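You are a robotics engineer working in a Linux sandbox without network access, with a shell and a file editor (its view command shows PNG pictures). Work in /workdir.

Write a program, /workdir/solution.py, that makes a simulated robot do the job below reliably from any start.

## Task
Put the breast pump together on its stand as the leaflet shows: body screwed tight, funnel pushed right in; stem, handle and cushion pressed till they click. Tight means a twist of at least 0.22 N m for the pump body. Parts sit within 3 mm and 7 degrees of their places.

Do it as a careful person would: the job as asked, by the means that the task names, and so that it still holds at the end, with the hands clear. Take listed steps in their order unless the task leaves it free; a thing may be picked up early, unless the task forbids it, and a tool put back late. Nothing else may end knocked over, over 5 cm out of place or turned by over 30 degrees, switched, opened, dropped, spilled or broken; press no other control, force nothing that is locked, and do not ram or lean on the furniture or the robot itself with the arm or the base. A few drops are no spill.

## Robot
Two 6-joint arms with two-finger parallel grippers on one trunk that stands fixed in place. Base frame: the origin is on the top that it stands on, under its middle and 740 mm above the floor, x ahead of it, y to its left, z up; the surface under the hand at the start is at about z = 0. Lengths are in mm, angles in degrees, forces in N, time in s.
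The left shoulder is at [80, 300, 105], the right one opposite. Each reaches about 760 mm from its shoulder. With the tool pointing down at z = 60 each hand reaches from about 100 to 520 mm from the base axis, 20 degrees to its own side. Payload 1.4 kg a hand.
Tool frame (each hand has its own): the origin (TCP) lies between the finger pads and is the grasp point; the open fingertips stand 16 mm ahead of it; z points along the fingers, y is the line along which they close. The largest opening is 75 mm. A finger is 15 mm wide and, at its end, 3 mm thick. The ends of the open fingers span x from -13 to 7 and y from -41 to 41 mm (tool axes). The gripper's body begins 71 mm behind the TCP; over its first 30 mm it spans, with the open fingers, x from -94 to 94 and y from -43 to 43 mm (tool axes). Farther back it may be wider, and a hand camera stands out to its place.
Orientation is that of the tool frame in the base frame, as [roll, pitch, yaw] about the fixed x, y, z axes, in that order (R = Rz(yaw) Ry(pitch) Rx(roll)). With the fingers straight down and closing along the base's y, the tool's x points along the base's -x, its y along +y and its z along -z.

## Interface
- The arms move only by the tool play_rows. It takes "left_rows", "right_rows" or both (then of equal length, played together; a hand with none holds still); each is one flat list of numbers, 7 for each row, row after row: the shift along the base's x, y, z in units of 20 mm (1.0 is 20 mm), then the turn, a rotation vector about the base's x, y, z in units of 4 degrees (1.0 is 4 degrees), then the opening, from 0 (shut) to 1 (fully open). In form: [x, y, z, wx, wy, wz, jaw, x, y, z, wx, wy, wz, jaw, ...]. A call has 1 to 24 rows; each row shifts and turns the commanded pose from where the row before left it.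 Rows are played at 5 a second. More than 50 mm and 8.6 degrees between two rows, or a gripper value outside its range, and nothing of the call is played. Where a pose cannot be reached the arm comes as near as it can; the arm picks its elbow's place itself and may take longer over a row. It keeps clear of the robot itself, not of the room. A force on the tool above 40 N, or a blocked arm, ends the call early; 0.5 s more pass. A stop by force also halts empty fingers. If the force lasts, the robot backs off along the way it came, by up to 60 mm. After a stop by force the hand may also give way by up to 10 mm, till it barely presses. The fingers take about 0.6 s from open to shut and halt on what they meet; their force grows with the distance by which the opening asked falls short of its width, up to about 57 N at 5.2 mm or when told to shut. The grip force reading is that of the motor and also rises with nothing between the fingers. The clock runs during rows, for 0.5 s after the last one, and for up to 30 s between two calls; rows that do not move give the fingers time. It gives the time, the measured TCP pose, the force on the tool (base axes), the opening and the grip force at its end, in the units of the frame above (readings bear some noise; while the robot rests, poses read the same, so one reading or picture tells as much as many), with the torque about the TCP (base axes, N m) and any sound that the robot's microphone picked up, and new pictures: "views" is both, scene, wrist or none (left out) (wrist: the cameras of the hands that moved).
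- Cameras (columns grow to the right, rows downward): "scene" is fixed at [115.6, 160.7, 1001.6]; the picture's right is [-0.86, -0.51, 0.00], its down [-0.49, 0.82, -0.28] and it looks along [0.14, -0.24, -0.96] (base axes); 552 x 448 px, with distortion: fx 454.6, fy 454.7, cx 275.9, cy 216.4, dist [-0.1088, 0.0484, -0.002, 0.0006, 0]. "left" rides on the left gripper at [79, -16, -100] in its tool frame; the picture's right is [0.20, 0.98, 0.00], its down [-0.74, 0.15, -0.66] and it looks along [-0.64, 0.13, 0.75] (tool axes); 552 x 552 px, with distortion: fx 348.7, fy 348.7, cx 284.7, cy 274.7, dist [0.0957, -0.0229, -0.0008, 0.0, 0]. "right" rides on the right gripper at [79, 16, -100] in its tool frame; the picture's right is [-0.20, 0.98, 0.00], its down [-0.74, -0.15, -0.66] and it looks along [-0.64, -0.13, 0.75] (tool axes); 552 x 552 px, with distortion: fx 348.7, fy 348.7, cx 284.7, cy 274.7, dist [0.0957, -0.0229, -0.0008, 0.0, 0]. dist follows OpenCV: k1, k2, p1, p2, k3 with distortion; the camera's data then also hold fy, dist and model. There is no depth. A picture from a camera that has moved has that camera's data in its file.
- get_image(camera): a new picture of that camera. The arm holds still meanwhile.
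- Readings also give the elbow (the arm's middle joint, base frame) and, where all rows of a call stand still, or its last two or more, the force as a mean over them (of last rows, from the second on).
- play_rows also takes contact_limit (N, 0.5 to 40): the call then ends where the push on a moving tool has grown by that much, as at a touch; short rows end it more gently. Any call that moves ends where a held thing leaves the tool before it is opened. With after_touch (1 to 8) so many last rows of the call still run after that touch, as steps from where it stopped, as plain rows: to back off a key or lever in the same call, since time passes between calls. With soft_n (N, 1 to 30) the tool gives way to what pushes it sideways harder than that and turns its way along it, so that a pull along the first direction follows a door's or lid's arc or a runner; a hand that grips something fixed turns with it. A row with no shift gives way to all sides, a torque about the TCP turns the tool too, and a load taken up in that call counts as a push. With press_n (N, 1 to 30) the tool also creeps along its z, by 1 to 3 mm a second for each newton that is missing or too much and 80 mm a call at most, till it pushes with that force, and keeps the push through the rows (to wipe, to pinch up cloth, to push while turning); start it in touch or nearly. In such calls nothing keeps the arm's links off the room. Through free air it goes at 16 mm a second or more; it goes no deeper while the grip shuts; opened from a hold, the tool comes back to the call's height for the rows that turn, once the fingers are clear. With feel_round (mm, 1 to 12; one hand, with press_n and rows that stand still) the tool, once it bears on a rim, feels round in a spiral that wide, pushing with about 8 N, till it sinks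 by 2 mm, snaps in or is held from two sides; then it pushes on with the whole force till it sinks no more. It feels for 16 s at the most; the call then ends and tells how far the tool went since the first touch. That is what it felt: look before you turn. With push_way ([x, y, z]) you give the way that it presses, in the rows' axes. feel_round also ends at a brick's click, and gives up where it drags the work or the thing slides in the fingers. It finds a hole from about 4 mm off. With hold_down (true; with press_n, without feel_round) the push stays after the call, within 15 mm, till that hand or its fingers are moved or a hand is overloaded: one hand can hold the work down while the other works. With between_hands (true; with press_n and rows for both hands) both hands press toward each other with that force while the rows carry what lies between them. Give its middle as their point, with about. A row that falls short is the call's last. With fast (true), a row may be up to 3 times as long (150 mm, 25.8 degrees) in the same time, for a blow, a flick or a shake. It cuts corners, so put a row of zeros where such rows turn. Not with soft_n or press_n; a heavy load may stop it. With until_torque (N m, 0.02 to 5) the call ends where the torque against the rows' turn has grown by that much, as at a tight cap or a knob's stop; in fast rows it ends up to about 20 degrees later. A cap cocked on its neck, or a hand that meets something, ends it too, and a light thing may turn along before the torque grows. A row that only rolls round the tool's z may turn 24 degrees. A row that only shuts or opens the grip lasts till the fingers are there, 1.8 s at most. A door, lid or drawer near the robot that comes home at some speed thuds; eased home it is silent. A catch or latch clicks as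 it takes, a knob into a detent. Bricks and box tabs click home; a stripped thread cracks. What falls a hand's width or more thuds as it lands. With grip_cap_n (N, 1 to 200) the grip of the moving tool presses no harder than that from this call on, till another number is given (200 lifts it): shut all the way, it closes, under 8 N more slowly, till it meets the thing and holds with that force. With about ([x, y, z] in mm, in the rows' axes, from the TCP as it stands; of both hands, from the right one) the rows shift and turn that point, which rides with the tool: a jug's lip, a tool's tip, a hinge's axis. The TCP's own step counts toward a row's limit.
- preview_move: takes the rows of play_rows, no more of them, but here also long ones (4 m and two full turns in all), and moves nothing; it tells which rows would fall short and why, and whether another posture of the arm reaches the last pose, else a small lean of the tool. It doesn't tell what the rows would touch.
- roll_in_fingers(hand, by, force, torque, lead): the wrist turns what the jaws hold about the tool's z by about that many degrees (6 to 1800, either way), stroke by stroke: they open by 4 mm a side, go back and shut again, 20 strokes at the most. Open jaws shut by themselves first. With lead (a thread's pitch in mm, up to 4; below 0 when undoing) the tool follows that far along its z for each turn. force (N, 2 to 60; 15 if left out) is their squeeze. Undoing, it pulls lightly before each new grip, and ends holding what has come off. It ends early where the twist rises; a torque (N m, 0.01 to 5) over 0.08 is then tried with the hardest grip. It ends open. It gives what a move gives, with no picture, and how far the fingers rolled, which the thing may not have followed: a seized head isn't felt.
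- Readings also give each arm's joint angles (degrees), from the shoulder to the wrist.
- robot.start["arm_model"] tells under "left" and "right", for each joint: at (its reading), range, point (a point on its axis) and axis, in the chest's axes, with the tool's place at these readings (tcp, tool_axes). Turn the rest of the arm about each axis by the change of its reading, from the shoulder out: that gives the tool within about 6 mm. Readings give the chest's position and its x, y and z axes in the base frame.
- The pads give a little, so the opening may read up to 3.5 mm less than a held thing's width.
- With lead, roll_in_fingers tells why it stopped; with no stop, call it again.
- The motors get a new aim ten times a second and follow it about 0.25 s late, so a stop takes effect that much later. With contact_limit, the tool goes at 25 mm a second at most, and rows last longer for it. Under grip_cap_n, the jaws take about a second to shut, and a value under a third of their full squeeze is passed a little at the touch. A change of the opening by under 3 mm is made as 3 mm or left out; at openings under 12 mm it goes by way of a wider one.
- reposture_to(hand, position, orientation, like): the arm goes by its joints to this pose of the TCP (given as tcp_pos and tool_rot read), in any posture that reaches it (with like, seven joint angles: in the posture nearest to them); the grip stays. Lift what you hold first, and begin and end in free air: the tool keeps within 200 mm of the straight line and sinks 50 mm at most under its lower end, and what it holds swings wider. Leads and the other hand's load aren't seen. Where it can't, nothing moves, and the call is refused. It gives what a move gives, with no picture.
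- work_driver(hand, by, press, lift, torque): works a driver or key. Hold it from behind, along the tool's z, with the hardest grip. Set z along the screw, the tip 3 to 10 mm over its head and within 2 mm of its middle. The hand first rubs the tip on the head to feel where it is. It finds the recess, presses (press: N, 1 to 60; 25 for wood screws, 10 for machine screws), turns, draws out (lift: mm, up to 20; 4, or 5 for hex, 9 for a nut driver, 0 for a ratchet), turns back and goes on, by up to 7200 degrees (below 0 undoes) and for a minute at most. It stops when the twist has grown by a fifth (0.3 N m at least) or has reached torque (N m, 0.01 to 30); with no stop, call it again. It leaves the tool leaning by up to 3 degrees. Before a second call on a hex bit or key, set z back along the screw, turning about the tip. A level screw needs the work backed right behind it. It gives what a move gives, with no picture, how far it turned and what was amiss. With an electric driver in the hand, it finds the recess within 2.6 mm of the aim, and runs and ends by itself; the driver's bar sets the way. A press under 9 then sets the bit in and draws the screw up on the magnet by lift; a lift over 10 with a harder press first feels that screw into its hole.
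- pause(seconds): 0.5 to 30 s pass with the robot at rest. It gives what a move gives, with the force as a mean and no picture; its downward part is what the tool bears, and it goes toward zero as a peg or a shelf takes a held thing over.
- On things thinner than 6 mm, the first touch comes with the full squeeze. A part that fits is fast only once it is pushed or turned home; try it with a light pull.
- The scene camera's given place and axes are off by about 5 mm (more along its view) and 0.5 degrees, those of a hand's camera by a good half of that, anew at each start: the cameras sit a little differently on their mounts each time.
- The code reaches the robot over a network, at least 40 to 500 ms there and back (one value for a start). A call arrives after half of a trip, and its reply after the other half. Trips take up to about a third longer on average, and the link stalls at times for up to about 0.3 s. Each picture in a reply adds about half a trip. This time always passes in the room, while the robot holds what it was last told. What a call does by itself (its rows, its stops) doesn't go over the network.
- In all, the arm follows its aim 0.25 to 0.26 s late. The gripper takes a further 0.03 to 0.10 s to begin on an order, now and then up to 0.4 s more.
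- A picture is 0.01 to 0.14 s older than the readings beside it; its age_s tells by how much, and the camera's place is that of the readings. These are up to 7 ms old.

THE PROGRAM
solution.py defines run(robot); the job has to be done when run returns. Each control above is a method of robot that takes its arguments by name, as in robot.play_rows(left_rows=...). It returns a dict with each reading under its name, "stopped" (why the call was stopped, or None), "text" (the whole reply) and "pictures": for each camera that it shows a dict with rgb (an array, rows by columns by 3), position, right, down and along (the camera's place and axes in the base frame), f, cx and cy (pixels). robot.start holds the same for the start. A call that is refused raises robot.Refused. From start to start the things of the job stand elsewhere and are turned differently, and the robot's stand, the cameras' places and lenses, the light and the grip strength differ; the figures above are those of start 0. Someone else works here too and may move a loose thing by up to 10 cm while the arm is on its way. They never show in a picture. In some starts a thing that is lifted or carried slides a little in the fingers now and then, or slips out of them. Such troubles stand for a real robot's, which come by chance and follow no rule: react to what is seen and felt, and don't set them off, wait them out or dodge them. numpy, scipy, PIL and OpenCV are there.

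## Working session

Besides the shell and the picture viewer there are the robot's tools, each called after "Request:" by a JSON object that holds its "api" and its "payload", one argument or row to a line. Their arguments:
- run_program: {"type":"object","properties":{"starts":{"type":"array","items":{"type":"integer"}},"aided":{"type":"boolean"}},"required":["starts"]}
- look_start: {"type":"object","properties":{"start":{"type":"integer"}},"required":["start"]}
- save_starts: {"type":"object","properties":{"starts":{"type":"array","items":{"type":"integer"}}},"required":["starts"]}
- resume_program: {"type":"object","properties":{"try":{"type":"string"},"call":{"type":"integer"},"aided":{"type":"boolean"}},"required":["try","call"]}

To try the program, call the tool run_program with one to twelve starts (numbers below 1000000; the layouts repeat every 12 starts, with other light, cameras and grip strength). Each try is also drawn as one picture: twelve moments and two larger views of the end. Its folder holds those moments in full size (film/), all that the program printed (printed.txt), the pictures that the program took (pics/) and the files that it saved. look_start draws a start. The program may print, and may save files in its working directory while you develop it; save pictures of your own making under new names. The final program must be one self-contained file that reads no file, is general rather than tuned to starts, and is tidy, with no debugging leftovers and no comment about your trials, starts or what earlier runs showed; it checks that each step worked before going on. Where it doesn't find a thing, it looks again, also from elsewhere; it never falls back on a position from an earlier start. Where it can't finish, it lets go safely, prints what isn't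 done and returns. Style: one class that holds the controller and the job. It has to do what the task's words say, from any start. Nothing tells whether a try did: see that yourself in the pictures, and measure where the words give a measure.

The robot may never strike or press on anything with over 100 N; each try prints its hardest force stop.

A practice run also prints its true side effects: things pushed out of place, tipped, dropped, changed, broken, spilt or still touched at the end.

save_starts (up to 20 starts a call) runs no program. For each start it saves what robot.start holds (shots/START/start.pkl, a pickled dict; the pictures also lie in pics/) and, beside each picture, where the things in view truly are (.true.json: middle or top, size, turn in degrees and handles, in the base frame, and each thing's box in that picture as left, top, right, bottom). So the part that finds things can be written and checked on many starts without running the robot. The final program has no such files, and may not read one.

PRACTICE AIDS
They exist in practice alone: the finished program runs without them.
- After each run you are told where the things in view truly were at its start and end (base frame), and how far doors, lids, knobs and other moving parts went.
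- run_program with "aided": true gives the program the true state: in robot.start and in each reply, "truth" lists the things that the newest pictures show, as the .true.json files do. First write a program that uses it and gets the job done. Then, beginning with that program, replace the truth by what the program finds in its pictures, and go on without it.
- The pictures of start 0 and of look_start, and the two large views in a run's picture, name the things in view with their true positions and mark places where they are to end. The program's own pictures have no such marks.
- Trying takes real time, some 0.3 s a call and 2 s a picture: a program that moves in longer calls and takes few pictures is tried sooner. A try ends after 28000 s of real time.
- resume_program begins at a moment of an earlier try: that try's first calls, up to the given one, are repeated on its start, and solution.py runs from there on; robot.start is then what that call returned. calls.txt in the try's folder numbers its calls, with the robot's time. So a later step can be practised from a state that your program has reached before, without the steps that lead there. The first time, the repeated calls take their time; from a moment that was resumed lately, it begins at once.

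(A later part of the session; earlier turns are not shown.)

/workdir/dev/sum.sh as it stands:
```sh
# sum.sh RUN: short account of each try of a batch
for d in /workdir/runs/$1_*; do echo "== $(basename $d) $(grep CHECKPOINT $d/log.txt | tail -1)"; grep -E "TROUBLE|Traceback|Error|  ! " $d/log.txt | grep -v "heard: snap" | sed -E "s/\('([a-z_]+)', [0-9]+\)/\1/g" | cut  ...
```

Request:
{"api": "run_program", "payload": {
  "starts": [204,205,206,207,208,209,210,211,212,213,214,215],
  "aided": true
}}

```text
start 204: the program ran to its end; ended at 685 s after 474 calls; force stops 0; side effects: none; picture: runs/077_start204/film.png
truly, at the start (base frame, mm): pump stand middle [407.0, -47.0, 12.0], turned -99.0 degrees; milk collecting bottle middle [405.0, 180.0, 52.0], turned -90.0 degrees; duckbill valve middle [316.0, 194.0, 23.0], turned -164.0 degrees; pump diaphragm middle [294.0, -163.0, 15.0], turned -10.0 degrees; pump funnel middle [354.0, -282.0, 39.0], turned -91.0 degrees; pump body middle [395.0, 285.0, 51.0], turned -90.0 degrees; pull stem middle [276.0, -338.0, 21.0], turned -91.0 degrees; pump handle middle [415.0, -355.0, 56.0], turned -91.0 degrees; funnel cushion middle [339.0, -384.0, 19.0], turned -91.0 degrees; blue drying tray middle [348.0, -334.0, 53.0], turned -91.0 degrees; grey drying tray middle [350.0, 240.0, 16.0], turned -90.0 degrees; folded blue t-shirt middle [594.0, 344.0, 30.0], turned 91.0 degrees; folded grey t-shirt middle [598.0, 351.0, 10.0], turned 89.0 degrees; yellow whale t-shirt middle [604.0, -447.0, 33.0], its own corners (two of the hem, then the upper outer ends) [[692.0, -412.0, 13.0], [610.0, -407.0, 2.0], [527.0, -379.0, 4.0], [639.0, -539.0, 1.0]], the middle of its top edge [523.0, -485.0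, 6.0], 21% lying open; breast pump leaflet middle [621.0, 5.0, 133.0], turned -87.0 degrees
truly, at the end (base frame, mm): pump stand middle [406.0, -45.0, 12.0], turned -99.0 degrees; milk collecting bottle middle [406.0, -44.0, 53.0], turned 123.0 degrees; pump funnel middle [381.0, -90.0, 164.0], turned -42.0 degrees; pump body middle [401.0, -53.0, 136.0], turned 61.0 degrees; pull stem middle [406.0, -45.0, 202.0], turned -30.0 degrees; pump handle middle [417.0, -25.0, 145.0], turned 61.0 degrees; funnel cushion middle [369.0, -112.0, 180.0], turned -31.0 degrees; blue drying tray middle [349.0, -335.0, 53.0], turned -91.0 degrees; grey drying tray middle [350.0, 240.0, 16.0], turned -90.0 degrees; folded blue t-shirt middle [594.0, 344.0, 30.0], turned 91.0 degrees; folded grey t-shirt middle [598.0, 351.0, 10.0], turned 89.0 degrees; yellow whale t-shirt middle [604.0, -447.0, 33.0], its own corners (two of the hem, then the upper outer ends) [[692.0, -412.0, 13.0], [610.0, -407.0, 2.0], [527.0, -379.0, 4.0], [639.0, -539.0, 1.0]], the middle of its top edge [523.0, -485.0, 6.0], 21% lying open

start 205: the program ran to its end; ended at 812 s after 506 calls; force stops 0; side effects: none; picture: runs/077_start205/film.png
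truly, at the start (base frame, mm): pump stand middle [341.0, -38.0, 12.0], turned 69.0 degrees; milk collecting bottle middle [404.0, 177.0, 52.0], turned -92.0 degrees; duckbill valve middle [335.0, 228.0, 23.0], turned 166.0 degrees; pump diaphragm middle [244.0, -186.0, 15.0], turned 170.0 degrees; pump funnel middle [356.0, -290.0, 39.0], turned -91.0 degrees; pump body middle [397.0, 283.0, 51.0], turned -92.0 degrees; pull stem middle [278.0, -345.0, 21.0], turned -91.0 degrees; pump handle middle [417.0, -363.0, 56.0], turned -91.0 degrees; funnel cushion middle [341.0, -391.0, 19.0], turned -91.0 degrees; blue drying tray middle [350.0, -341.0, 53.0], turned -91.0 degrees; grey drying tray middle [351.0, 238.0, 16.0], turned -92.0 degrees; folded blue t-shirt middle [594.0, 344.0, 30.0], turned 91.0 degrees; folded grey t-shirt middle [598.0, 351.0, 10.0], turned 89.0 degrees; yellow whale t-shirt middle [604.0, -447.0, 33.0], its own corners (two of the hem, then the upper outer ends) [[692.0, -412.0, 13.0], [610.0, -407.0, 2.0], [527.0, -379.0, 4.0], [639.0, -539.0, 1.0]], the middle of its top edge [523.0, -485.0, 6.0], 21% lying open; breast pump leaflet middle [616.0, -56.0, 133.0], turned -93.0 degrees
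truly, at the end (base frame, mm): pump stand middle [342.0, -35.0, 12.0], turned 69.0 degrees; milk collecting bottle middle [342.0, -35.0, 53.0], turned 93.0 degrees; pump funnel middle [308.0, -75.0, 164.0], turned -53.0 degrees; pump body middle [335.0, -42.0, 136.0], turned 49.0 degrees; pull stem middle [343.0, -34.0, 202.0], turned -41.0 degrees; pump handle middle [357.0, -18.0, 145.0], turned 49.0 degrees; funnel cushion middle [292.0, -94.0, 180.0], turned 43.0 degrees; blue drying tray middle [351.0, -343.0, 53.0], turned -91.0 degrees; grey drying tray middle [351.0, 238.0, 16.0], turned -92.0 degrees; folded blue t-shirt middle [594.0, 344.0, 30.0], turned 91.0 degrees; folded grey t-shirt middle [598.0, 351.0, 10.0], turned 89.0 degrees; yellow whale t-shirt middle [604.0, -447.0, 33.0], its own corners (two of the hem, then the upper outer ends) [[692.0, -412.0, 13.0], [610.0, -407.0, 2.0], [527.0, -379.0, 4.0], [639.0, -539.0, 1.0]], the middle of its top edge [523.0, -485.0, 6.0], 21% lying open

start 206: the program ran to its end; ended at 756 s after 503 calls; force stops 0; side effects: none; picture: runs/077_start206/film.png
truly, at the start (base frame, mm): pump stand middle [357.0, -36.0, 12.0], turned 11.0 degrees; milk collecting bottle middle [342.0, 235.0, 52.0], turned -93.0 degrees; duckbill valve middle [254.0, 161.0, 19.0], turned 124.0 degrees; pump diaphragm middle [222.0, -118.0, 15.0], turned 139.0 degrees; pump funnel middle [320.0, -228.0, 39.0], turned -91.0 degrees; pump body middle [337.0, 341.0, 51.0], turned -93.0 degrees; pull stem middle [242.0, -284.0, 21.0], turned -91.0 degrees; pump handle middle [382.0, -301.0, 56.0], turned -91.0 degrees; funnel cushion middle [306.0, -330.0, 19.0], turned -91.0 degrees; blue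 drying tray middle [314.0, -280.0, 53.0], turned -91.0 degrees; grey drying tray middle [290.0, 298.0, 16.0], turned -93.0 degrees; folded blue t-shirt middle [544.0, 394.0, 30.0], turned 91.0 degrees; yellow whale t-shirt middle [554.0, -397.0, 33.0], its own corners (two of the hem, then the upper outer ends) [[642.0, -362.0, 13.0], [560.0, -357.0, 2.0], [477.0, -329.0, 4.0], [589.0, -489.0, 1.0]], the middle of its top edge [473.0, -435.0, 6.0], 21% lying open; folded grey t-shirt middle [548.0, 401.0, 10.0], turned 89.0 degrees; breast pump leaflet middle [583.0, -30.0, 133.0], turned -87.0 degrees
truly, at the end (base frame, mm): pump stand middle [357.0, -35.0, 12.0], turned 11.0 degrees; milk collecting bottle middle [357.0, -34.0, 53.0], turned 172.0 degrees; pump funnel middle [325.0, -76.0, 164.0], turned -74.0 degrees; pump body middle [351.0, -42.0, 136.0], turned 52.0 degrees; pull stem middle [357.0, -34.0, 202.0], turned -22.0 degrees; pump handle middle [371.0, -17.0, 145.0], turned 52.0 degrees; funnel cushion middle [309.0, -95.0, 180.0], turned -94.0 degrees; grey drying tray middle [290.0, 298.0, 16.0], turned -93.0 degrees; blue drying tray middle [315.0, -281.0, 53.0], turned -91.0 degrees; folded blue t-shirt middle [544.0, 394.0, 30.0], turned 91.0 degrees; yellow whale t-shirt middle [554.0, -397.0, 33.0], its own corners (two of the hem, then the upper outer ends) [[642.0, -362.0, 13.0], [560.0, -357.0, 2.0], [477.0, -329.0, 4.0], [589.0, -489.0, 1.0]], the middle of its top edge [473.0, -435.0, 6.0], 21% lying open; folded grey t-shirt middle [548.0, 401.0, 10.0], turned 89.0 degrees

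start 207: the program ran to its end; ended at 846 s after 512 calls; force stops 0; side effects: none; picture: runs/077_start207/film.png
truly, at the start (base frame, mm): pump stand middle [223.0, -57.0, 12.0], turned -46.0 degrees; milk collecting bottle middle [305.0, 180.0, 52.0], turned -90.0 degrees; duckbill valve middle [126.0, 105.0, 19.0], turned -170.0 degrees; pump diaphragm middle [234.0, -170.0, 15.0], turned -67.0 degrees; pump funnel middle [255.0, -318.0, 39.0], turned -80.0 degrees; pump body middle [295.0, 285.0, 51.0], turned -90.0 degrees; pull stem middle [189.0, -387.0, 21.0], turned -80.0 degrees; pump handle middle [329.0, -379.0, 56.0], turned -80.0 degrees; funnel cushion middle [259.0, -421.0, 19.0], turned -80.0 degrees; folded blue t-shirt middle [494.0, 344.0, 30.0], turned 91.0 degrees; folded grey t-shirt middle [498.0, 351.0, 10.0], turned 89.0 degrees; blue drying tray middle [259.0, -370.0, 53.0], turned -80.0 degrees; grey drying tray middle [250.0, 240.0, 16.0], turned -90.0 degrees; yellow whale t-shirt middle [504.0, -447.0, 33.0], its own corners (two of the hem, then the upper outer ends) [[592.0, -412.0, 13.0], [510.0, -407.0, 2.0], [427.0, -379.0, 4.0], [539.0, -539.0, 1.0]], the middle of its top edge [423.0, -485.0, 6.0], 21% lying open; breast pump leaflet middle [527.0, -29.0, 133.0], turned -85.0 degrees
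truly, at the end (base frame, mm): pump stand middle [221.0, -55.0, 12.0], turned -46.0 degrees; milk collecting bottle middle [221.0, -54.0, 53.0], turned 155.0 degrees; pump funnel middle [208.0, -105.0, 164.0], turned -30.0 degrees; pump body middle [218.0, -64.0, 136.0], turned 76.0 degrees; pull stem middle [221.0, -54.0, 202.0], turned 37.0 degrees; pump handle middle [226.0, -33.0, 145.0], turned 76.0 degrees; funnel cushion middle [201.0, -129.0, 180.0], turned -98.0 degrees; blue drying tray middle [260.0, -372.0, 53.0], turned -80.0 degrees; grey drying tray middle [250.0, 240.0, 16.0], turned -90.0 degrees; folded blue t-shirt middle [494.0, 344.0, 30.0], turned 91.0 degrees; folded grey t-shirt middle [498.0, 351.0, 10.0], turned 89.0 degrees; yellow whale t-shirt middle [504.0, -447.0, 33.0], its own corners (two of the hem, then the upper outer ends) [[592.0, -412.0, 13.0], [510.0, -407.0, 2.0], [427.0, -379.0, 4.0], [539.0, -539.0, 1.0]], the middle of its top edge [423.0, -485.0, 6.0], 21% lying open

start 208: the program ran to its end; ended at 902 s after 614 calls; force stops 1, the hardest at 40 N; side effects: none; picture: runs/077_start208/film.png
truly, at the start (base frame, mm): pump stand middle [298.0, 152.0, 12.0], turned -156.0 degrees; milk collecting bottle middle [344.0, 362.0, 52.0], turned -95.0 degrees; duckbill valve middle [219.0, 373.0, 23.0], turned 88.0 degrees; pump diaphragm middle [160.0, 18.0, 15.0], turned -94.0 degrees; pump funnel middle [317.0, -90.0, 39.0], turned -95.0 degrees; pump body middle [342.0, 468.0, 51.0], turned -95.0 degrees; pull stem middle [236.0, -141.0, 21.0], turned -95.0 degrees; pump handle middle [374.0, -167.0, 56.0], turned -95.0 degrees; funnel cushion middle [296.0, -191.0, 19.0], turned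 -95.0 degrees; yellow whale t-shirt middle [554.0, -247.0, 33.0], its own corners (two of the hem, then the upper outer ends) [[642.0, -212.0, 13.0], [560.0, -207.0, 2.0], [477.0, -179.0, 4.0], [589.0, -339.0, 1.0]], the middle of its top edge [473.0, -285.0, 6.0], 21% lying open; grey drying tray middle [294.0, 427.0, 16.0], turned -95.0 degrees; blue drying tray middle [308.0, -142.0, 53.0], turned -95.0 degrees; breast pump leaflet middle [566.0, 153.0, 133.0], turned -95.0 degrees; folded blue t-shirt middle [544.0, 544.0, 30.0], turned 91.0 degrees; folded grey t-shirt middle [548.0, 551.0, 10.0], turned 89.0 degrees
truly, at the end (base frame, mm): pump stand middle [300.0, 154.0, 12.0], turned -156.0 degrees; milk collecting bottle middle [300.0, 155.0, 53.0], turned 143.0 degrees; pump funnel middle [274.0, 109.0, 164.0], turned -64.0 degrees; pump body middle [295.0, 146.0, 136.0], turned 61.0 degrees; pull stem middle [300.0, 155.0, 202.0], turned -54.0 degrees; pump handle middle [311.0, 174.0, 145.0], turned 61.0 degrees; funnel cushion middle [262.0, 87.0, 180.0], turned -29.0 degrees; grey drying tray middle [294.0, 427.0, 16.0], turned -95.0 degrees; blue drying tray middle [308.0, -141.0, 53.0], turned -95.0 degrees; yellow whale t-shirt middle [554.0, -247.0, 33.0], its own corners (two of the hem, then the upper outer ends) [[642.0, -212.0, 13.0], [560.0, -207.0, 2.0], [477.0, -179.0, 4.0], [589.0, -339.0, 1.0]], the middle of its top edge [473.0, -285.0, 6.0], 21% lying open; breast pump leaflet middle [566.0, 153.0, 133.0], turned -95.0 degrees; folded blue t-shirt middle [544.0, 544.0, 30.0], turned 91.0 degrees; folded grey t-shirt middle [548.0, 551.0, 10.0], turned 89.0 degrees
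trouble: the body does not go in
trouble: the cushion is not home

start 209: the program ran to its end; ended at 839 s after 552 calls; force stops 0; side effects: none; picture: runs/077_start209/film.png
truly, at the start (base frame, mm): pump stand middle [390.0, -48.0, 12.0], turned -74.0 degrees; milk collecting bottle middle [405.0, 180.0, 52.0], turned -90.0 degrees; duckbill valve middle [291.0, 150.0, 23.0], turned 12.0 degrees; pump diaphragm middle [314.0, -174.0, 15.0], turned -55.0 degrees; pump funnel middle [357.0, -300.0, 39.0], turned -84.0 degrees; pump body middle [395.0, 285.0, 51.0], turned -90.0 degrees; pull stem middle [286.0, -364.0, 21.0], turned -84.0 degrees; pump handle middle [427.0, -365.0, 56.0], turned -84.0 degrees; funnel cushion middle [354.0, -403.0, 19.0], turned -84.0 degrees; blue drying tray middle [357.0, -352.0, 53.0], turned -84.0 degrees; grey drying tray middle [350.0, 240.0, 16.0], turned -90.0 degrees; folded blue t-shirt middle [594.0, 344.0, 30.0], turned 91.0 degrees; folded grey t-shirt middle [598.0, 351.0, 10.0], turned 89.0 degrees; yellow whale t-shirt middle [604.0, -447.0, 33.0], its own corners (two of the hem, then the upper outer ends) [[692.0, -412.0, 13.0], [610.0, -407.0, 2.0], [527.0, -379.0, 4.0], [639.0, -539.0, 1.0]], the middle of its top edge [523.0, -485.0, 6.0], 21% lying open; breast pump leaflet middle [607.0, -82.0, 133.0], turned -90.0 degrees
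truly, at the end (base frame, mm): pump stand middle [386.0, -51.0, 12.0], turned -76.0 degrees; milk collecting bottle middle [386.0, -50.0, 53.0], turned 123.0 degrees; pump funnel middle [359.0, -95.0, 164.0], turned -46.0 degrees; pump body middle [381.0, -59.0, 136.0], turned 60.0 degrees; pull stem middle [386.0, -50.0, 202.0], turned -34.0 degrees; pump handle middle [399.0, -32.0, 145.0], turned 56.0 degrees; funnel cushion middle [347.0, -117.0, 180.0], turned -50.0 degrees; blue drying tray middle [358.0, -352.0, 53.0], turned -84.0 degrees; grey drying tray middle [351.0, 240.0, 16.0], turned -90.0 degrees; folded blue t-shirt middle [594.0, 344.0, 30.0], turned 91.0 degrees; folded grey t-shirt middle [598.0, 351.0, 10.0], turned 89.0 degrees; yellow whale t-shirt middle [604.0, -447.0, 33.0], its own corners (two of the hem, then the upper outer ends) [[692.0, -412.0, 13.0], [610.0, -407.0, 2.0], [527.0, -379.0, 4.0], [639.0, -539.0, 1.0]], the middle of its top edge [523.0, -485.0, 6.0], 21% lying open

start 210: the program ran to its end; ended at 831 s after 541 calls; force stops 0; side effects: none; picture: runs/077_start210/film.png
truly, at the start (base frame, mm): pump stand middle [307.0, 202.0, 12.0], turned -31.0 degrees; milk collecting bottle middle [305.0, 430.0, 52.0], turned -90.0 degrees; duckbill valve middle [102.0, 475.0, 19.0], turned -125.0 degrees; pump diaphragm middle [111.0, 12.0, 15.0], turned -24.0 degrees; pump funnel middle [268.0, -32.0, 39.0], turned -87.0 degrees; pump body middle [295.0, 535.0, 51.0], turned -90.0 degrees; pull stem middle [193.0, -93.0, 21.0], turned -87.0 degrees; pump handle middle [334.0, -101.0, 56.0], turned -87.0 degrees; funnel cushion middle [259.0, -135.0, 19.0], turned -87.0 degrees; breast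 pump leaflet middle [538.0, 221.0, 133.0], turned -91.0 degrees; yellow whale t-shirt middle [504.0, -197.0, 33.0], its own corners (two of the hem, then the upper outer ends) [[592.0, -162.0, 13.0], [510.0, -157.0, 2.0], [427.0, -129.0, 4.0], [539.0, -289.0, 1.0]], the middle of its top edge [423.0, -235.0, 6.0], 21% lying open; blue drying tray middle [265.0, -85.0, 53.0], turned -87.0 degrees; grey drying tray middle [250.0, 490.0, 16.0], turned -90.0 degrees; folded blue t-shirt middle [494.0, 594.0, 30.0], turned 91.0 degrees; folded grey t-shirt middle [498.0, 601.0, 10.0], turned 89.0 degrees
truly, at the end (base frame, mm): pump stand middle [307.0, 202.0, 12.0], turned -32.0 degrees; milk collecting bottle middle [307.0, 201.0, 53.0], turned 28.0 degrees; pump funnel middle [280.0, 247.0, 164.0], turned 18.0 degrees; pump body middle [302.0, 210.0, 136.0], turned -60.0 degrees; pull stem middle [307.0, 201.0, 202.0], turned -39.0 degrees; pump handle middle [318.0, 183.0, 145.0], turned -59.0 degrees; funnel cushion middle [267.0, 268.0, 180.0], turned 39.0 degrees; grey drying tray middle [250.0, 490.0, 16.0], turned -90.0 degrees; blue drying tray middle [266.0, -84.0, 53.0], turned -87.0 degrees; breast pump leaflet middle [539.0, 221.0, 133.0], turned -91.0 degrees; yellow whale t-shirt middle [504.0, -197.0, 33.0], its own corners (two of the hem, then the upper outer ends) [[592.0, -162.0, 13.0], [510.0, -157.0, 2.0], [427.0, -129.0, 4.0], [539.0, -289.0, 1.0]], the middle of its top edge [423.0, -235.0, 6.0], 21% lying open; folded blue t-shirt middle [494.0, 594.0, 30.0], turned 91.0 degrees; folded grey t-shirt middle [498.0, 601.0, 10.0], turned 89.0 degrees
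trouble: the valve is not where it was
trouble: the valve is not where it was

start 211: the program ran to its end; ended at 837 s after 599 calls; force stops 0; side effects: none; picture: runs/077_start211/film.png
truly, at the start (base frame, mm): pump stand middle [265.0, 183.0, 12.0], turned 89.0 degrees; milk collecting bottle middle [305.0, 380.0, 52.0], turned -90.0 degrees; duckbill valve middle [240.0, 286.0, 19.0], turned 160.0 degrees; pump diaphragm middle [149.0, 33.0, 15.0], turned 55.0 degrees; pump funnel middle [260.0, -105.0, 39.0], turned -91.0 degrees; pump body middle [295.0, 485.0, 51.0], turned -90.0 degrees; pull stem middle [181.0, -160.0, 21.0], turned -91.0 degrees; pump handle middle [321.0, -178.0, 56.0], turned -91.0 degrees; funnel cushion middle [244.0, -207.0, 19.0], turned -91.0 degrees; breast pump leaflet middle [523.0, 211.0, 133.0], turned -92.0 degrees; yellow whale t-shirt middle [504.0, -247.0, 33.0], its own corners (two of the hem, then the upper outer ends) [[592.0, -212.0, 13.0], [510.0, -207.0, 2.0], [427.0, -179.0, 4.0], [539.0, -339.0, 1.0]], the middle of its top edge [423.0, -285.0, 6.0], 21% lying open; blue drying tray middle [253.0, -157.0, 53.0], turned -91.0 degrees; grey drying tray middle [250.0, 440.0, 16.0], turned -90.0 degrees; folded blue t-shirt middle [494.0, 544.0, 30.0], turned 91.0 degrees; folded grey t-shirt middle [498.0, 551.0, 10.0], turned 89.0 degrees
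truly, at the end (base frame, mm): pump stand middle [264.0, 190.0, 12.0], turned 89.0 degrees; milk collecting bottle middle [264.0, 191.0, 53.0], turned 162.0 degrees; pump funnel middle [246.0, 141.0, 164.0], turned -51.0 degrees; pump body middle [260.0, 181.0, 136.0], turned 69.0 degrees; pull stem middle [263.0, 191.0, 202.0], turned -39.0 degrees; pump handle middle [272.0, 211.0, 145.0], turned 69.0 degrees; funnel cushion middle [237.0, 118.0, 180.0], turned -162.0 degrees; grey drying tray middle [250.0, 440.0, 16.0], turned -90.0 degrees; blue drying tray middle [253.0, -157.0, 53.0], turned -91.0 degrees; breast pump leaflet middle [523.0, 211.0, 133.0], turned -92.0 degrees; yellow whale t-shirt middle [504.0, -247.0, 33.0], its own corners (two of the hem, then the upper outer ends) [[592.0, -212.0, 13.0], [510.0, -207.0, 2.0], [427.0, -179.0, 4.0], [539.0, -339.0, 1.0]], the middle of its top edge [423.0, -285.0, 6.0], 21% lying open; folded blue t-shirt middle [494.0, 544.0, 30.0], turned 91.0 degrees; folded grey t-shirt middle [498.0, 551.0, 10.0], turned 89.0 degrees

start 212: the program ran to its end; ended at 903 s after 577 calls; force stops 0; side effects: none; picture: runs/077_start212/film.png
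truly, at the start (base frame, mm): pump stand middle [305.0, -36.0, 12.0], turned 102.0 degrees; milk collecting bottle middle [394.0, 177.0, 52.0], turned -95.0 degrees; duckbill valve middle [255.0, 197.0, 23.0], turned -141.0 degrees; pump diaphragm middle [316.0, -190.0, 15.0], turned 88.0 degrees; pump funnel middle [381.0, -298.0, 39.0], turned -101.0 degrees; pump body middle [394.0, 283.0, 51.0], turned -95.0 degrees; pull stem middle [294.0, -339.0, 21.0], turned -101.0 degrees; pump handle middle [429.0, -381.0, 56.0], turned -101.0 degrees; funnel cushion middle [348.0, -395.0, 19.0], turned -101.0 degrees; blue drying tray middle [366.0, -348.0, 53.0], turned -101.0 degrees; grey drying tray middle [345.0, 242.0, 16.0], turned -95.0 degrees; folded blue t-shirt middle [594.0, 344.0, 30.0], turned 91.0 degrees; folded grey t-shirt middle [598.0, 351.0, 10.0], turned 89.0 degrees; yellow whale t-shirt middle [604.0, -447.0, 33.0], its own corners (two of the hem, then the upper outer ends) [[692.0, -412.0, 13.0], [610.0, -407.0, 2.0], [527.0, -379.0, 4.0], [639.0, -539.0, 1.0]], the middle of its top edge [523.0, -485.0, 6.0], 21% lying open; breast pump leaflet middle [621.0, -84.0, 133.0], turned -86.0 degrees
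truly, at the end (base frame, mm): pump stand middle [305.0, -36.0, 12.0], turned 102.0 degrees; milk collecting bottle middle [305.0, -35.0, 53.0], turned -145.0 degrees; pump funnel middle [276.0, -79.0, 164.0], turned -70.0 degrees; pump body middle [299.0, -44.0, 136.0], turned 56.0 degrees; pull stem middle [305.0, -35.0, 202.0], turned -43.0 degrees; pump handle middle [317.0, -17.0, 145.0], turned 56.0 degrees; funnel cushion middle [261.0, -99.0, 180.0], turned -122.0 degrees; blue drying tray middle [366.0, -349.0, 53.0], turned -101.0 degrees; grey drying tray middle [345.0, 242.0, 16.0], turned -95.0 degrees; folded blue t-shirt middle [594.0, 344.0, 30.0], turned 91.0 degrees; folded grey t-shirt middle [598.0, 351.0, 10.0], turned 89.0 degrees; yellow whale t-shirt middle [604.0, -447.0, 33.0], its own corners (two of the hem, then the upper outer ends) [[692.0, -412.0, 13.0], [610.0, -407.0, 2.0], [527.0, -379.0, 4.0], [639.0, -539.0, 1.0]], the middle of its top edge [523.0, -485.0, 6.0], 21% lying open
trouble: the body does not go in

start 213: the program ran to its end; ended at 1019 s after 635 calls; force stops 0; side effects: none; picture: runs/077_start213/film.png
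truly, at the start (base frame, mm): pump stand middle [313.0, -48.0, 12.0], turned 99.0 degrees; milk collecting bottle middle [351.0, 212.0, 52.0], turned -93.0 degrees; duckbill valve middle [239.0, 199.0, 23.0], turned -120.0 degrees; pump funnel middle [313.0, -217.0, 39.0], turned -91.0 degrees; pump body middle [346.0, 318.0, 51.0], turned -93.0 degrees; pull stem middle [235.0, -273.0, 21.0], turned -91.0 degrees; pump handle middle [375.0, -290.0, 56.0], turned -91.0 degrees; funnel cushion middle [299.0, -319.0, 19.0], turned -91.0 degrees; grey drying tray middle [299.0, 275.0, 16.0], turned -93.0 degrees; blue drying tray middle [307.0, -269.0, 53.0], turned -91.0 degrees; folded blue t-shirt middle [544.0, 394.0, 30.0], turned 91.0 degrees; folded grey t-shirt middle [548.0, 401.0, 10.0], turned 89.0 degrees; yellow whale t-shirt middle [554.0, -397.0, 33.0], its own corners (two of the hem, then the upper outer ends) [[642.0, -362.0, 13.0], [560.0, -357.0, 2.0], [477.0, -329.0, 4.0], [589.0, -489.0, 1.0]], the middle of its top edge [473.0, -435.0, 6.0], 21% lying open; breast pump leaflet middle [579.0, -39.0, 133.0], turned -93.0 degrees
truly, at the end (base frame, mm): pump stand middle [315.0, -45.0, 12.0], turned 98.0 degrees; milk collecting bottle middle [315.0, -44.0, 53.0], turned 168.0 degrees; pump funnel middle [278.0, -82.0, 164.0], turned -80.0 degrees; pump body middle [307.0, -52.0, 136.0], turned 47.0 degrees; pull stem middle [315.0, -45.0, 202.0], turned -69.0 degrees; pump handle middle [330.0, -29.0, 145.0], turned 46.0 degrees; funnel cushion middle [257.0, -102.0, 179.0], turned 117.0 degrees; grey drying tray middle [299.0, 275.0, 16.0], turned -93.0 degrees; blue drying tray middle [310.0, -269.0, 53.0], turned -91.0 degrees; folded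 blue t-shirt middle [544.0, 394.0, 30.0], turned 91.0 degrees; yellow whale t-shirt middle [554.0, -397.0, 33.0], its own corners (two of the hem, then the upper outer ends) [[642.0, -362.0, 13.0], [560.0, -357.0, 2.0], [477.0, -329.0, 4.0], [589.0, -489.0, 1.0]], the middle of its top edge [473.0, -435.0, 6.0], 21% lying open
trouble: the cushion has got away
trouble: the cushion is not where it was
trouble: the cushion has got away
trouble: the cushion is not where it was
trouble: the handle is not where it was
trouble: the handle is not where it was
Stopped, since the handle is not where it was. Not done: cushion in place, pump upright

start 214: the program ran to its end; ended at 727 s after 482 calls; force stops 0; side effects: none; picture: runs/077_start214/film.png
truly, at the start (base frame, mm): pump stand middle [397.0, 180.0, 12.0], turned 132.0 degrees; milk collecting bottle middle [394.0, 379.0, 52.0], turned -91.0 degrees; duckbill valve middle [311.0, 335.0, 17.0], turned 177.0 degrees; pump diaphragm middle [206.0, -13.0, 15.0], turned 102.0 degrees; pump funnel middle [355.0, -68.0, 39.0], turned -90.0 degrees; pump body middle [386.0, 485.0, 51.0], turned -91.0 degrees; pull stem middle [278.0, -125.0, 21.0], turned -90.0 degrees; pump handle middle [418.0, -140.0, 56.0], turned -90.0 degrees; funnel cushion middle [342.0, -170.0, 19.0], turned -90.0 degrees; grey drying tray middle [340.0, 440.0, 16.0], turned -91.0 degrees; blue drying tray middle [350.0, -120.0, 53.0], turned -90.0 degrees; yellow whale t-shirt middle [604.0, -247.0, 33.0], its own corners (two of the hem, then the upper outer ends) [[692.0, -212.0, 13.0], [610.0, -207.0, 2.0], [527.0, -179.0, 4.0], [639.0, -339.0, 1.0]], the middle of its top edge [523.0, -285.0, 6.0],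 21% lying open; breast pump leaflet middle [636.0, 131.0, 133.0], turned -88.0 degrees; folded blue t-shirt middle [594.0, 544.0, 30.0], turned 91.0 degrees; folded grey t-shirt middle [598.0, 551.0, 10.0], turned 89.0 degrees
truly, at the end (base frame, mm): pump stand middle [397.0, 180.0, 12.0], turned 131.0 degrees; milk collecting bottle middle [398.0, 181.0, 53.0], turned 163.0 degrees; pump funnel middle [379.0, 132.0, 164.0], turned -57.0 degrees; pump body middle [394.0, 171.0, 136.0], turned 69.0 degrees; pull stem middle [398.0, 181.0, 202.0], turned -38.0 degrees; pump handle middle [405.0, 201.0, 145.0], turned 69.0 degrees; funnel cushion middle [370.0, 108.0, 180.0], turned -164.0 degrees; grey drying tray middle [340.0, 440.0, 16.0], turned -91.0 degrees; blue drying tray middle [351.0, -119.0, 53.0], turned -90.0 degrees; yellow whale t-shirt middle [604.0, -247.0, 33.0], its own corners (two of the hem, then the upper outer ends) [[692.0, -212.0, 13.0], [610.0, -207.0, 2.0], [527.0, -179.0, 4.0], [639.0, -339.0, 1.0]], the middle of its top edge [523.0, -285.0, 6.0], 21% lying open
trouble: the diaphragm is not where it was

start 215: the program ran to its end; ended at 871 s after 546 calls; force stops 0; side effects: none; picture: runs/077_start215/film.png
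truly, at the start (base frame, mm): pump stand middle [415.0, 212.0, 12.0], turned 157.0 degrees; milk collecting bottle middle [405.0, 380.0, 52.0], turned -90.0 degrees; duckbill valve middle [299.0, 247.0, 19.0], turned -48.0 degrees; pump diaphragm middle [218.0, -12.0, 15.0], turned -143.0 degrees; pump funnel middle [359.0, -121.0, 39.0], turned -82.0 degrees; pump body middle [395.0, 485.0, 51.0], turned -90.0 degrees; pull stem middle [291.0, -188.0, 21.0], turned -82.0 degrees; pump handle middle [431.0, -184.0, 56.0], turned -82.0 degrees; funnel cushion middle [360.0, -224.0, 19.0], turned -82.0 degrees; blue drying tray middle [361.0, -173.0, 53.0], turned -82.0 degrees; grey drying tray middle [350.0, 440.0, 16.0], turned -90.0 degrees; yellow whale t-shirt middle [604.0, -247.0, 33.0], its own corners (two of the hem, then the upper outer ends) [[692.0, -212.0, 13.0], [610.0, -207.0, 2.0], [527.0, -179.0, 4.0], [639.0, -339.0, 1.0]], the middle of its top edge [523.0, -285.0, 6.0], 21% lying open; breast pump leaflet middle [622.0, 123.0, 133.0], turned -94.0 degrees; folded blue t-shirt middle [594.0, 544.0, 30.0], turned 91.0 degrees; folded grey t-shirt middle [598.0, 551.0, 10.0], turned 89.0 degrees
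truly, at the end (base frame, mm): pump stand middle [415.0, 214.0, 12.0], turned 157.0 degrees; milk collecting bottle middle [415.0, 214.0, 53.0], turned 156.0 degrees; pump funnel middle [392.0, 167.0, 164.0], turned -41.0 degrees; pump body middle [411.0, 205.0, 136.0], turned 64.0 degrees; pull stem middle [416.0, 214.0, 202.0], turned -32.0 degrees; pump handle middle [424.0, 234.0, 145.0], turned 65.0 degrees; funnel cushion middle [381.0, 145.0, 180.0], turned 42.0 degrees; grey drying tray middle [350.0, 440.0, 16.0], turned -90.0 degrees; blue drying tray middle [362.0, -174.0, 53.0], turned -82.0 degrees; yellow whale t-shirt middle [604.0, -247.0, 33.0], its own corners (two of the hem, then the upper outer ends) [[692.0, -212.0, 13.0], [610.0, -207.0, 2.0], [527.0, -179.0, 4.0], [639.0, -339.0, 1.0]], the middle of its top edge [523.0, -285.0, 6.0], 21% lying open
```

```bash
cd /workdir; W=200 sh dev/sum.sh 077; cat dev/lg.sh; cat dev/cu.py
```

```text
== 077_start204 [473] CHECKPOINT straighten cpu 46
F8 F19 F16 twist 0.43 at 12.0 
== 077_start205 [505] CHECKPOINT straighten cpu 53
F19 F16 F19 twist 0.40 at 4.0 
== 077_start206 [502] CHECKPOINT straighten cpu 47
F16 F19 F22 twist 0.38 at 19.0 
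== 077_start207 [511] CHECKPOINT straighten cpu 49
F22 F16 F22 twist 0.37 at 14.0 
== 077_start208 [613] CHECKPOINT straighten cpu 60
[155] TROUBLE the body does not go in [mount, put_in, insert]
[557]   ! play_rows stopped in row 3 (right hand): the force on the tool passed its limit at 40 N (the readings are from after the stop); the commanded pose is now the measured one ['stopped in row 3 
[563] TROUBLE the cushion is not home [mount]
F16 F16 F16 twist 0.47 at 4.0 
== 077_start209 [551] CHECKPOINT straighten cpu 52
[267]   ! play_rows None ['the left forearm leant on something, up to 7 N']
F12 F19 F19 twist 0.12 at 19.0 twist 0.38 at 6.0 
== 077_start210 [540] CHECKPOINT straighten cpu 63
[36] TROUBLE the valve is not where it was [mount, put_in, pick, take_up, grasp, miss]
[53]   ! play_rows None ["left hand out of reach, approached as far as the arm can: row 1 (row 1: the arm would meet the robot's body; short by 16.0 mm and 1.0 degrees)"]
[54]   ! play_rows None ["left hand out of reach, approached as far as the arm can: row 1 (row 1: the arm would meet the robot's body; short by 17.0 mm and 1.0 degrees)"]
[55]   ! play_rows None ["left hand out of reach, approached as far as the arm can: row 1 (row 1: the arm would meet the robot's body; short by 16.0 mm and 1.0 degrees)"]
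[56]   ! play_rows None ["left hand out of reach, approached as far as the arm can: row 1 (row 1: the arm would meet the robot's body; short by 17.0 mm and 1.0 degrees)"]
[57]   ! play_rows None ["left hand out of reach, approached as far as the arm can: row 1 (row 1: the arm would meet the robot's body; short by 16.0 mm and 1.0 degrees)"]
[58]   ! play_rows None ["left hand out of reach, approached as far as the arm can: row 1 (row 1: the arm would meet the robot's body; short by 17.0 mm and 1.0 degrees)"]
[59]   ! play_rows None ["left hand out of reach, approached as far as the arm can: row 1 (row 1: the arm would meet the robot's body; short by 16.0 mm and 1.0 degrees)"]
[60]   ! play_rows None ["left hand out of reach, approached as far as the arm can: row 10 (row 10: the arm would meet the robot's body; short by 3.0 mm and 0.0 degrees)"]
[64] TROUBLE the valve is not where it was [mount, put_in, pick, examine, miss]
F16 F19 F16 twist 0.38 at 5.0 
== 077_start211 [598] CHECKPOINT straighten cpu 50
F19 F16 F19 twist 0.23 at 19.0 twist 0.38 at 15.0 
== 077_start212 [576] CHECKPOINT straighten cpu 53
[163] TROUBLE the body does not go in [mount, put_in, insert]
F12 F19 F16 twist 0.39 at 14.0 
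== 077_start213 [447] CHECKPOINT mount funnel cpu 44
[480]   ! play_rows None ['heard: thud']
[481] TROUBLE the cushion has got away [mount, put_in, let_go, lose]
[486] TROUBLE the cushion is not where it was [mount, put_in, pick, examine, miss]
[523]   ! play_rows None ['heard: thud']
[524] TROUBLE the cushion has got away [mount, put_in, let_go, lose]
[564] TROUBLE the cushion is not where it was [mount, put_in, pick, examine, miss]
[609] TROUBLE the handle is not where it was [mount, poke, press_home, grasp, miss]
[632] TROUBLE the handle is not where it was [mount, poke, press_home, grasp, miss]
F12 F19 twist 0.42 at 6.0 
== 077_start214 [481] CHECKPOINT straighten cpu 49
[240] TROUBLE the diaphragm is not where it was [mount, put_in, pick, take_up, grasp, miss]
F16 F16 F19 twist 0.37 at 3.0 
== 077_start215 [545] CHECKPOINT straighten cpu 51
[301]   ! play_rows stopped in row 3 (left hand): the held thing left the tool; the commanded pose is now the measured one ['stopped in row 3 (left hand): the held thing left the tool; the commanded p
F12 F22 F19 twist 0.39 at 14.0 
# usage: lg.sh run from to [grep -v pattern]
awk -v a=$2 -v b=$3 '{ if (match($0,/^\[[0-9]+\]/)) n=substr($0,2,RLENGTH-2)+0; if (n>=a && n<=b) print }' /workdir/runs/$1*/log.txt | grep -v -E "${4:-hidden}" | sed -E 's/ +/ /g; s/\[ /[/g; s/\.0\b//g' | cut -c1-${W:-200}
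import sys,pickle,glob; sys.path.insert(0,'/workdir/dev')
from harness import *
run,off,a0,a1=sys.argv[1],*map(int,sys.argv[2:5]); h=sys.argv[5] if len(sys.argv)>5 else 'right'
C=pickle.load(open(glob.glob(f'/workdir/runs/{run}*')[0]+'/calls.pkl','rb'))
for n in range(a0,a1):
    c,a,L=C[n-off]
    if c=='play_rows' and h+'_rows' in a: print(n,round(a[h+'_rows'][-1]*75),L['time'],L[h+'_tcp_pos'],L[h+'_finger_gap'],L[h+'_ft_force'],*[(np.array(t['centre'],int).tolist(),t['tilt']) for k in('cushion','funnel') for t in [truth_of(L,k)] if t],L.get('heard',''))
```

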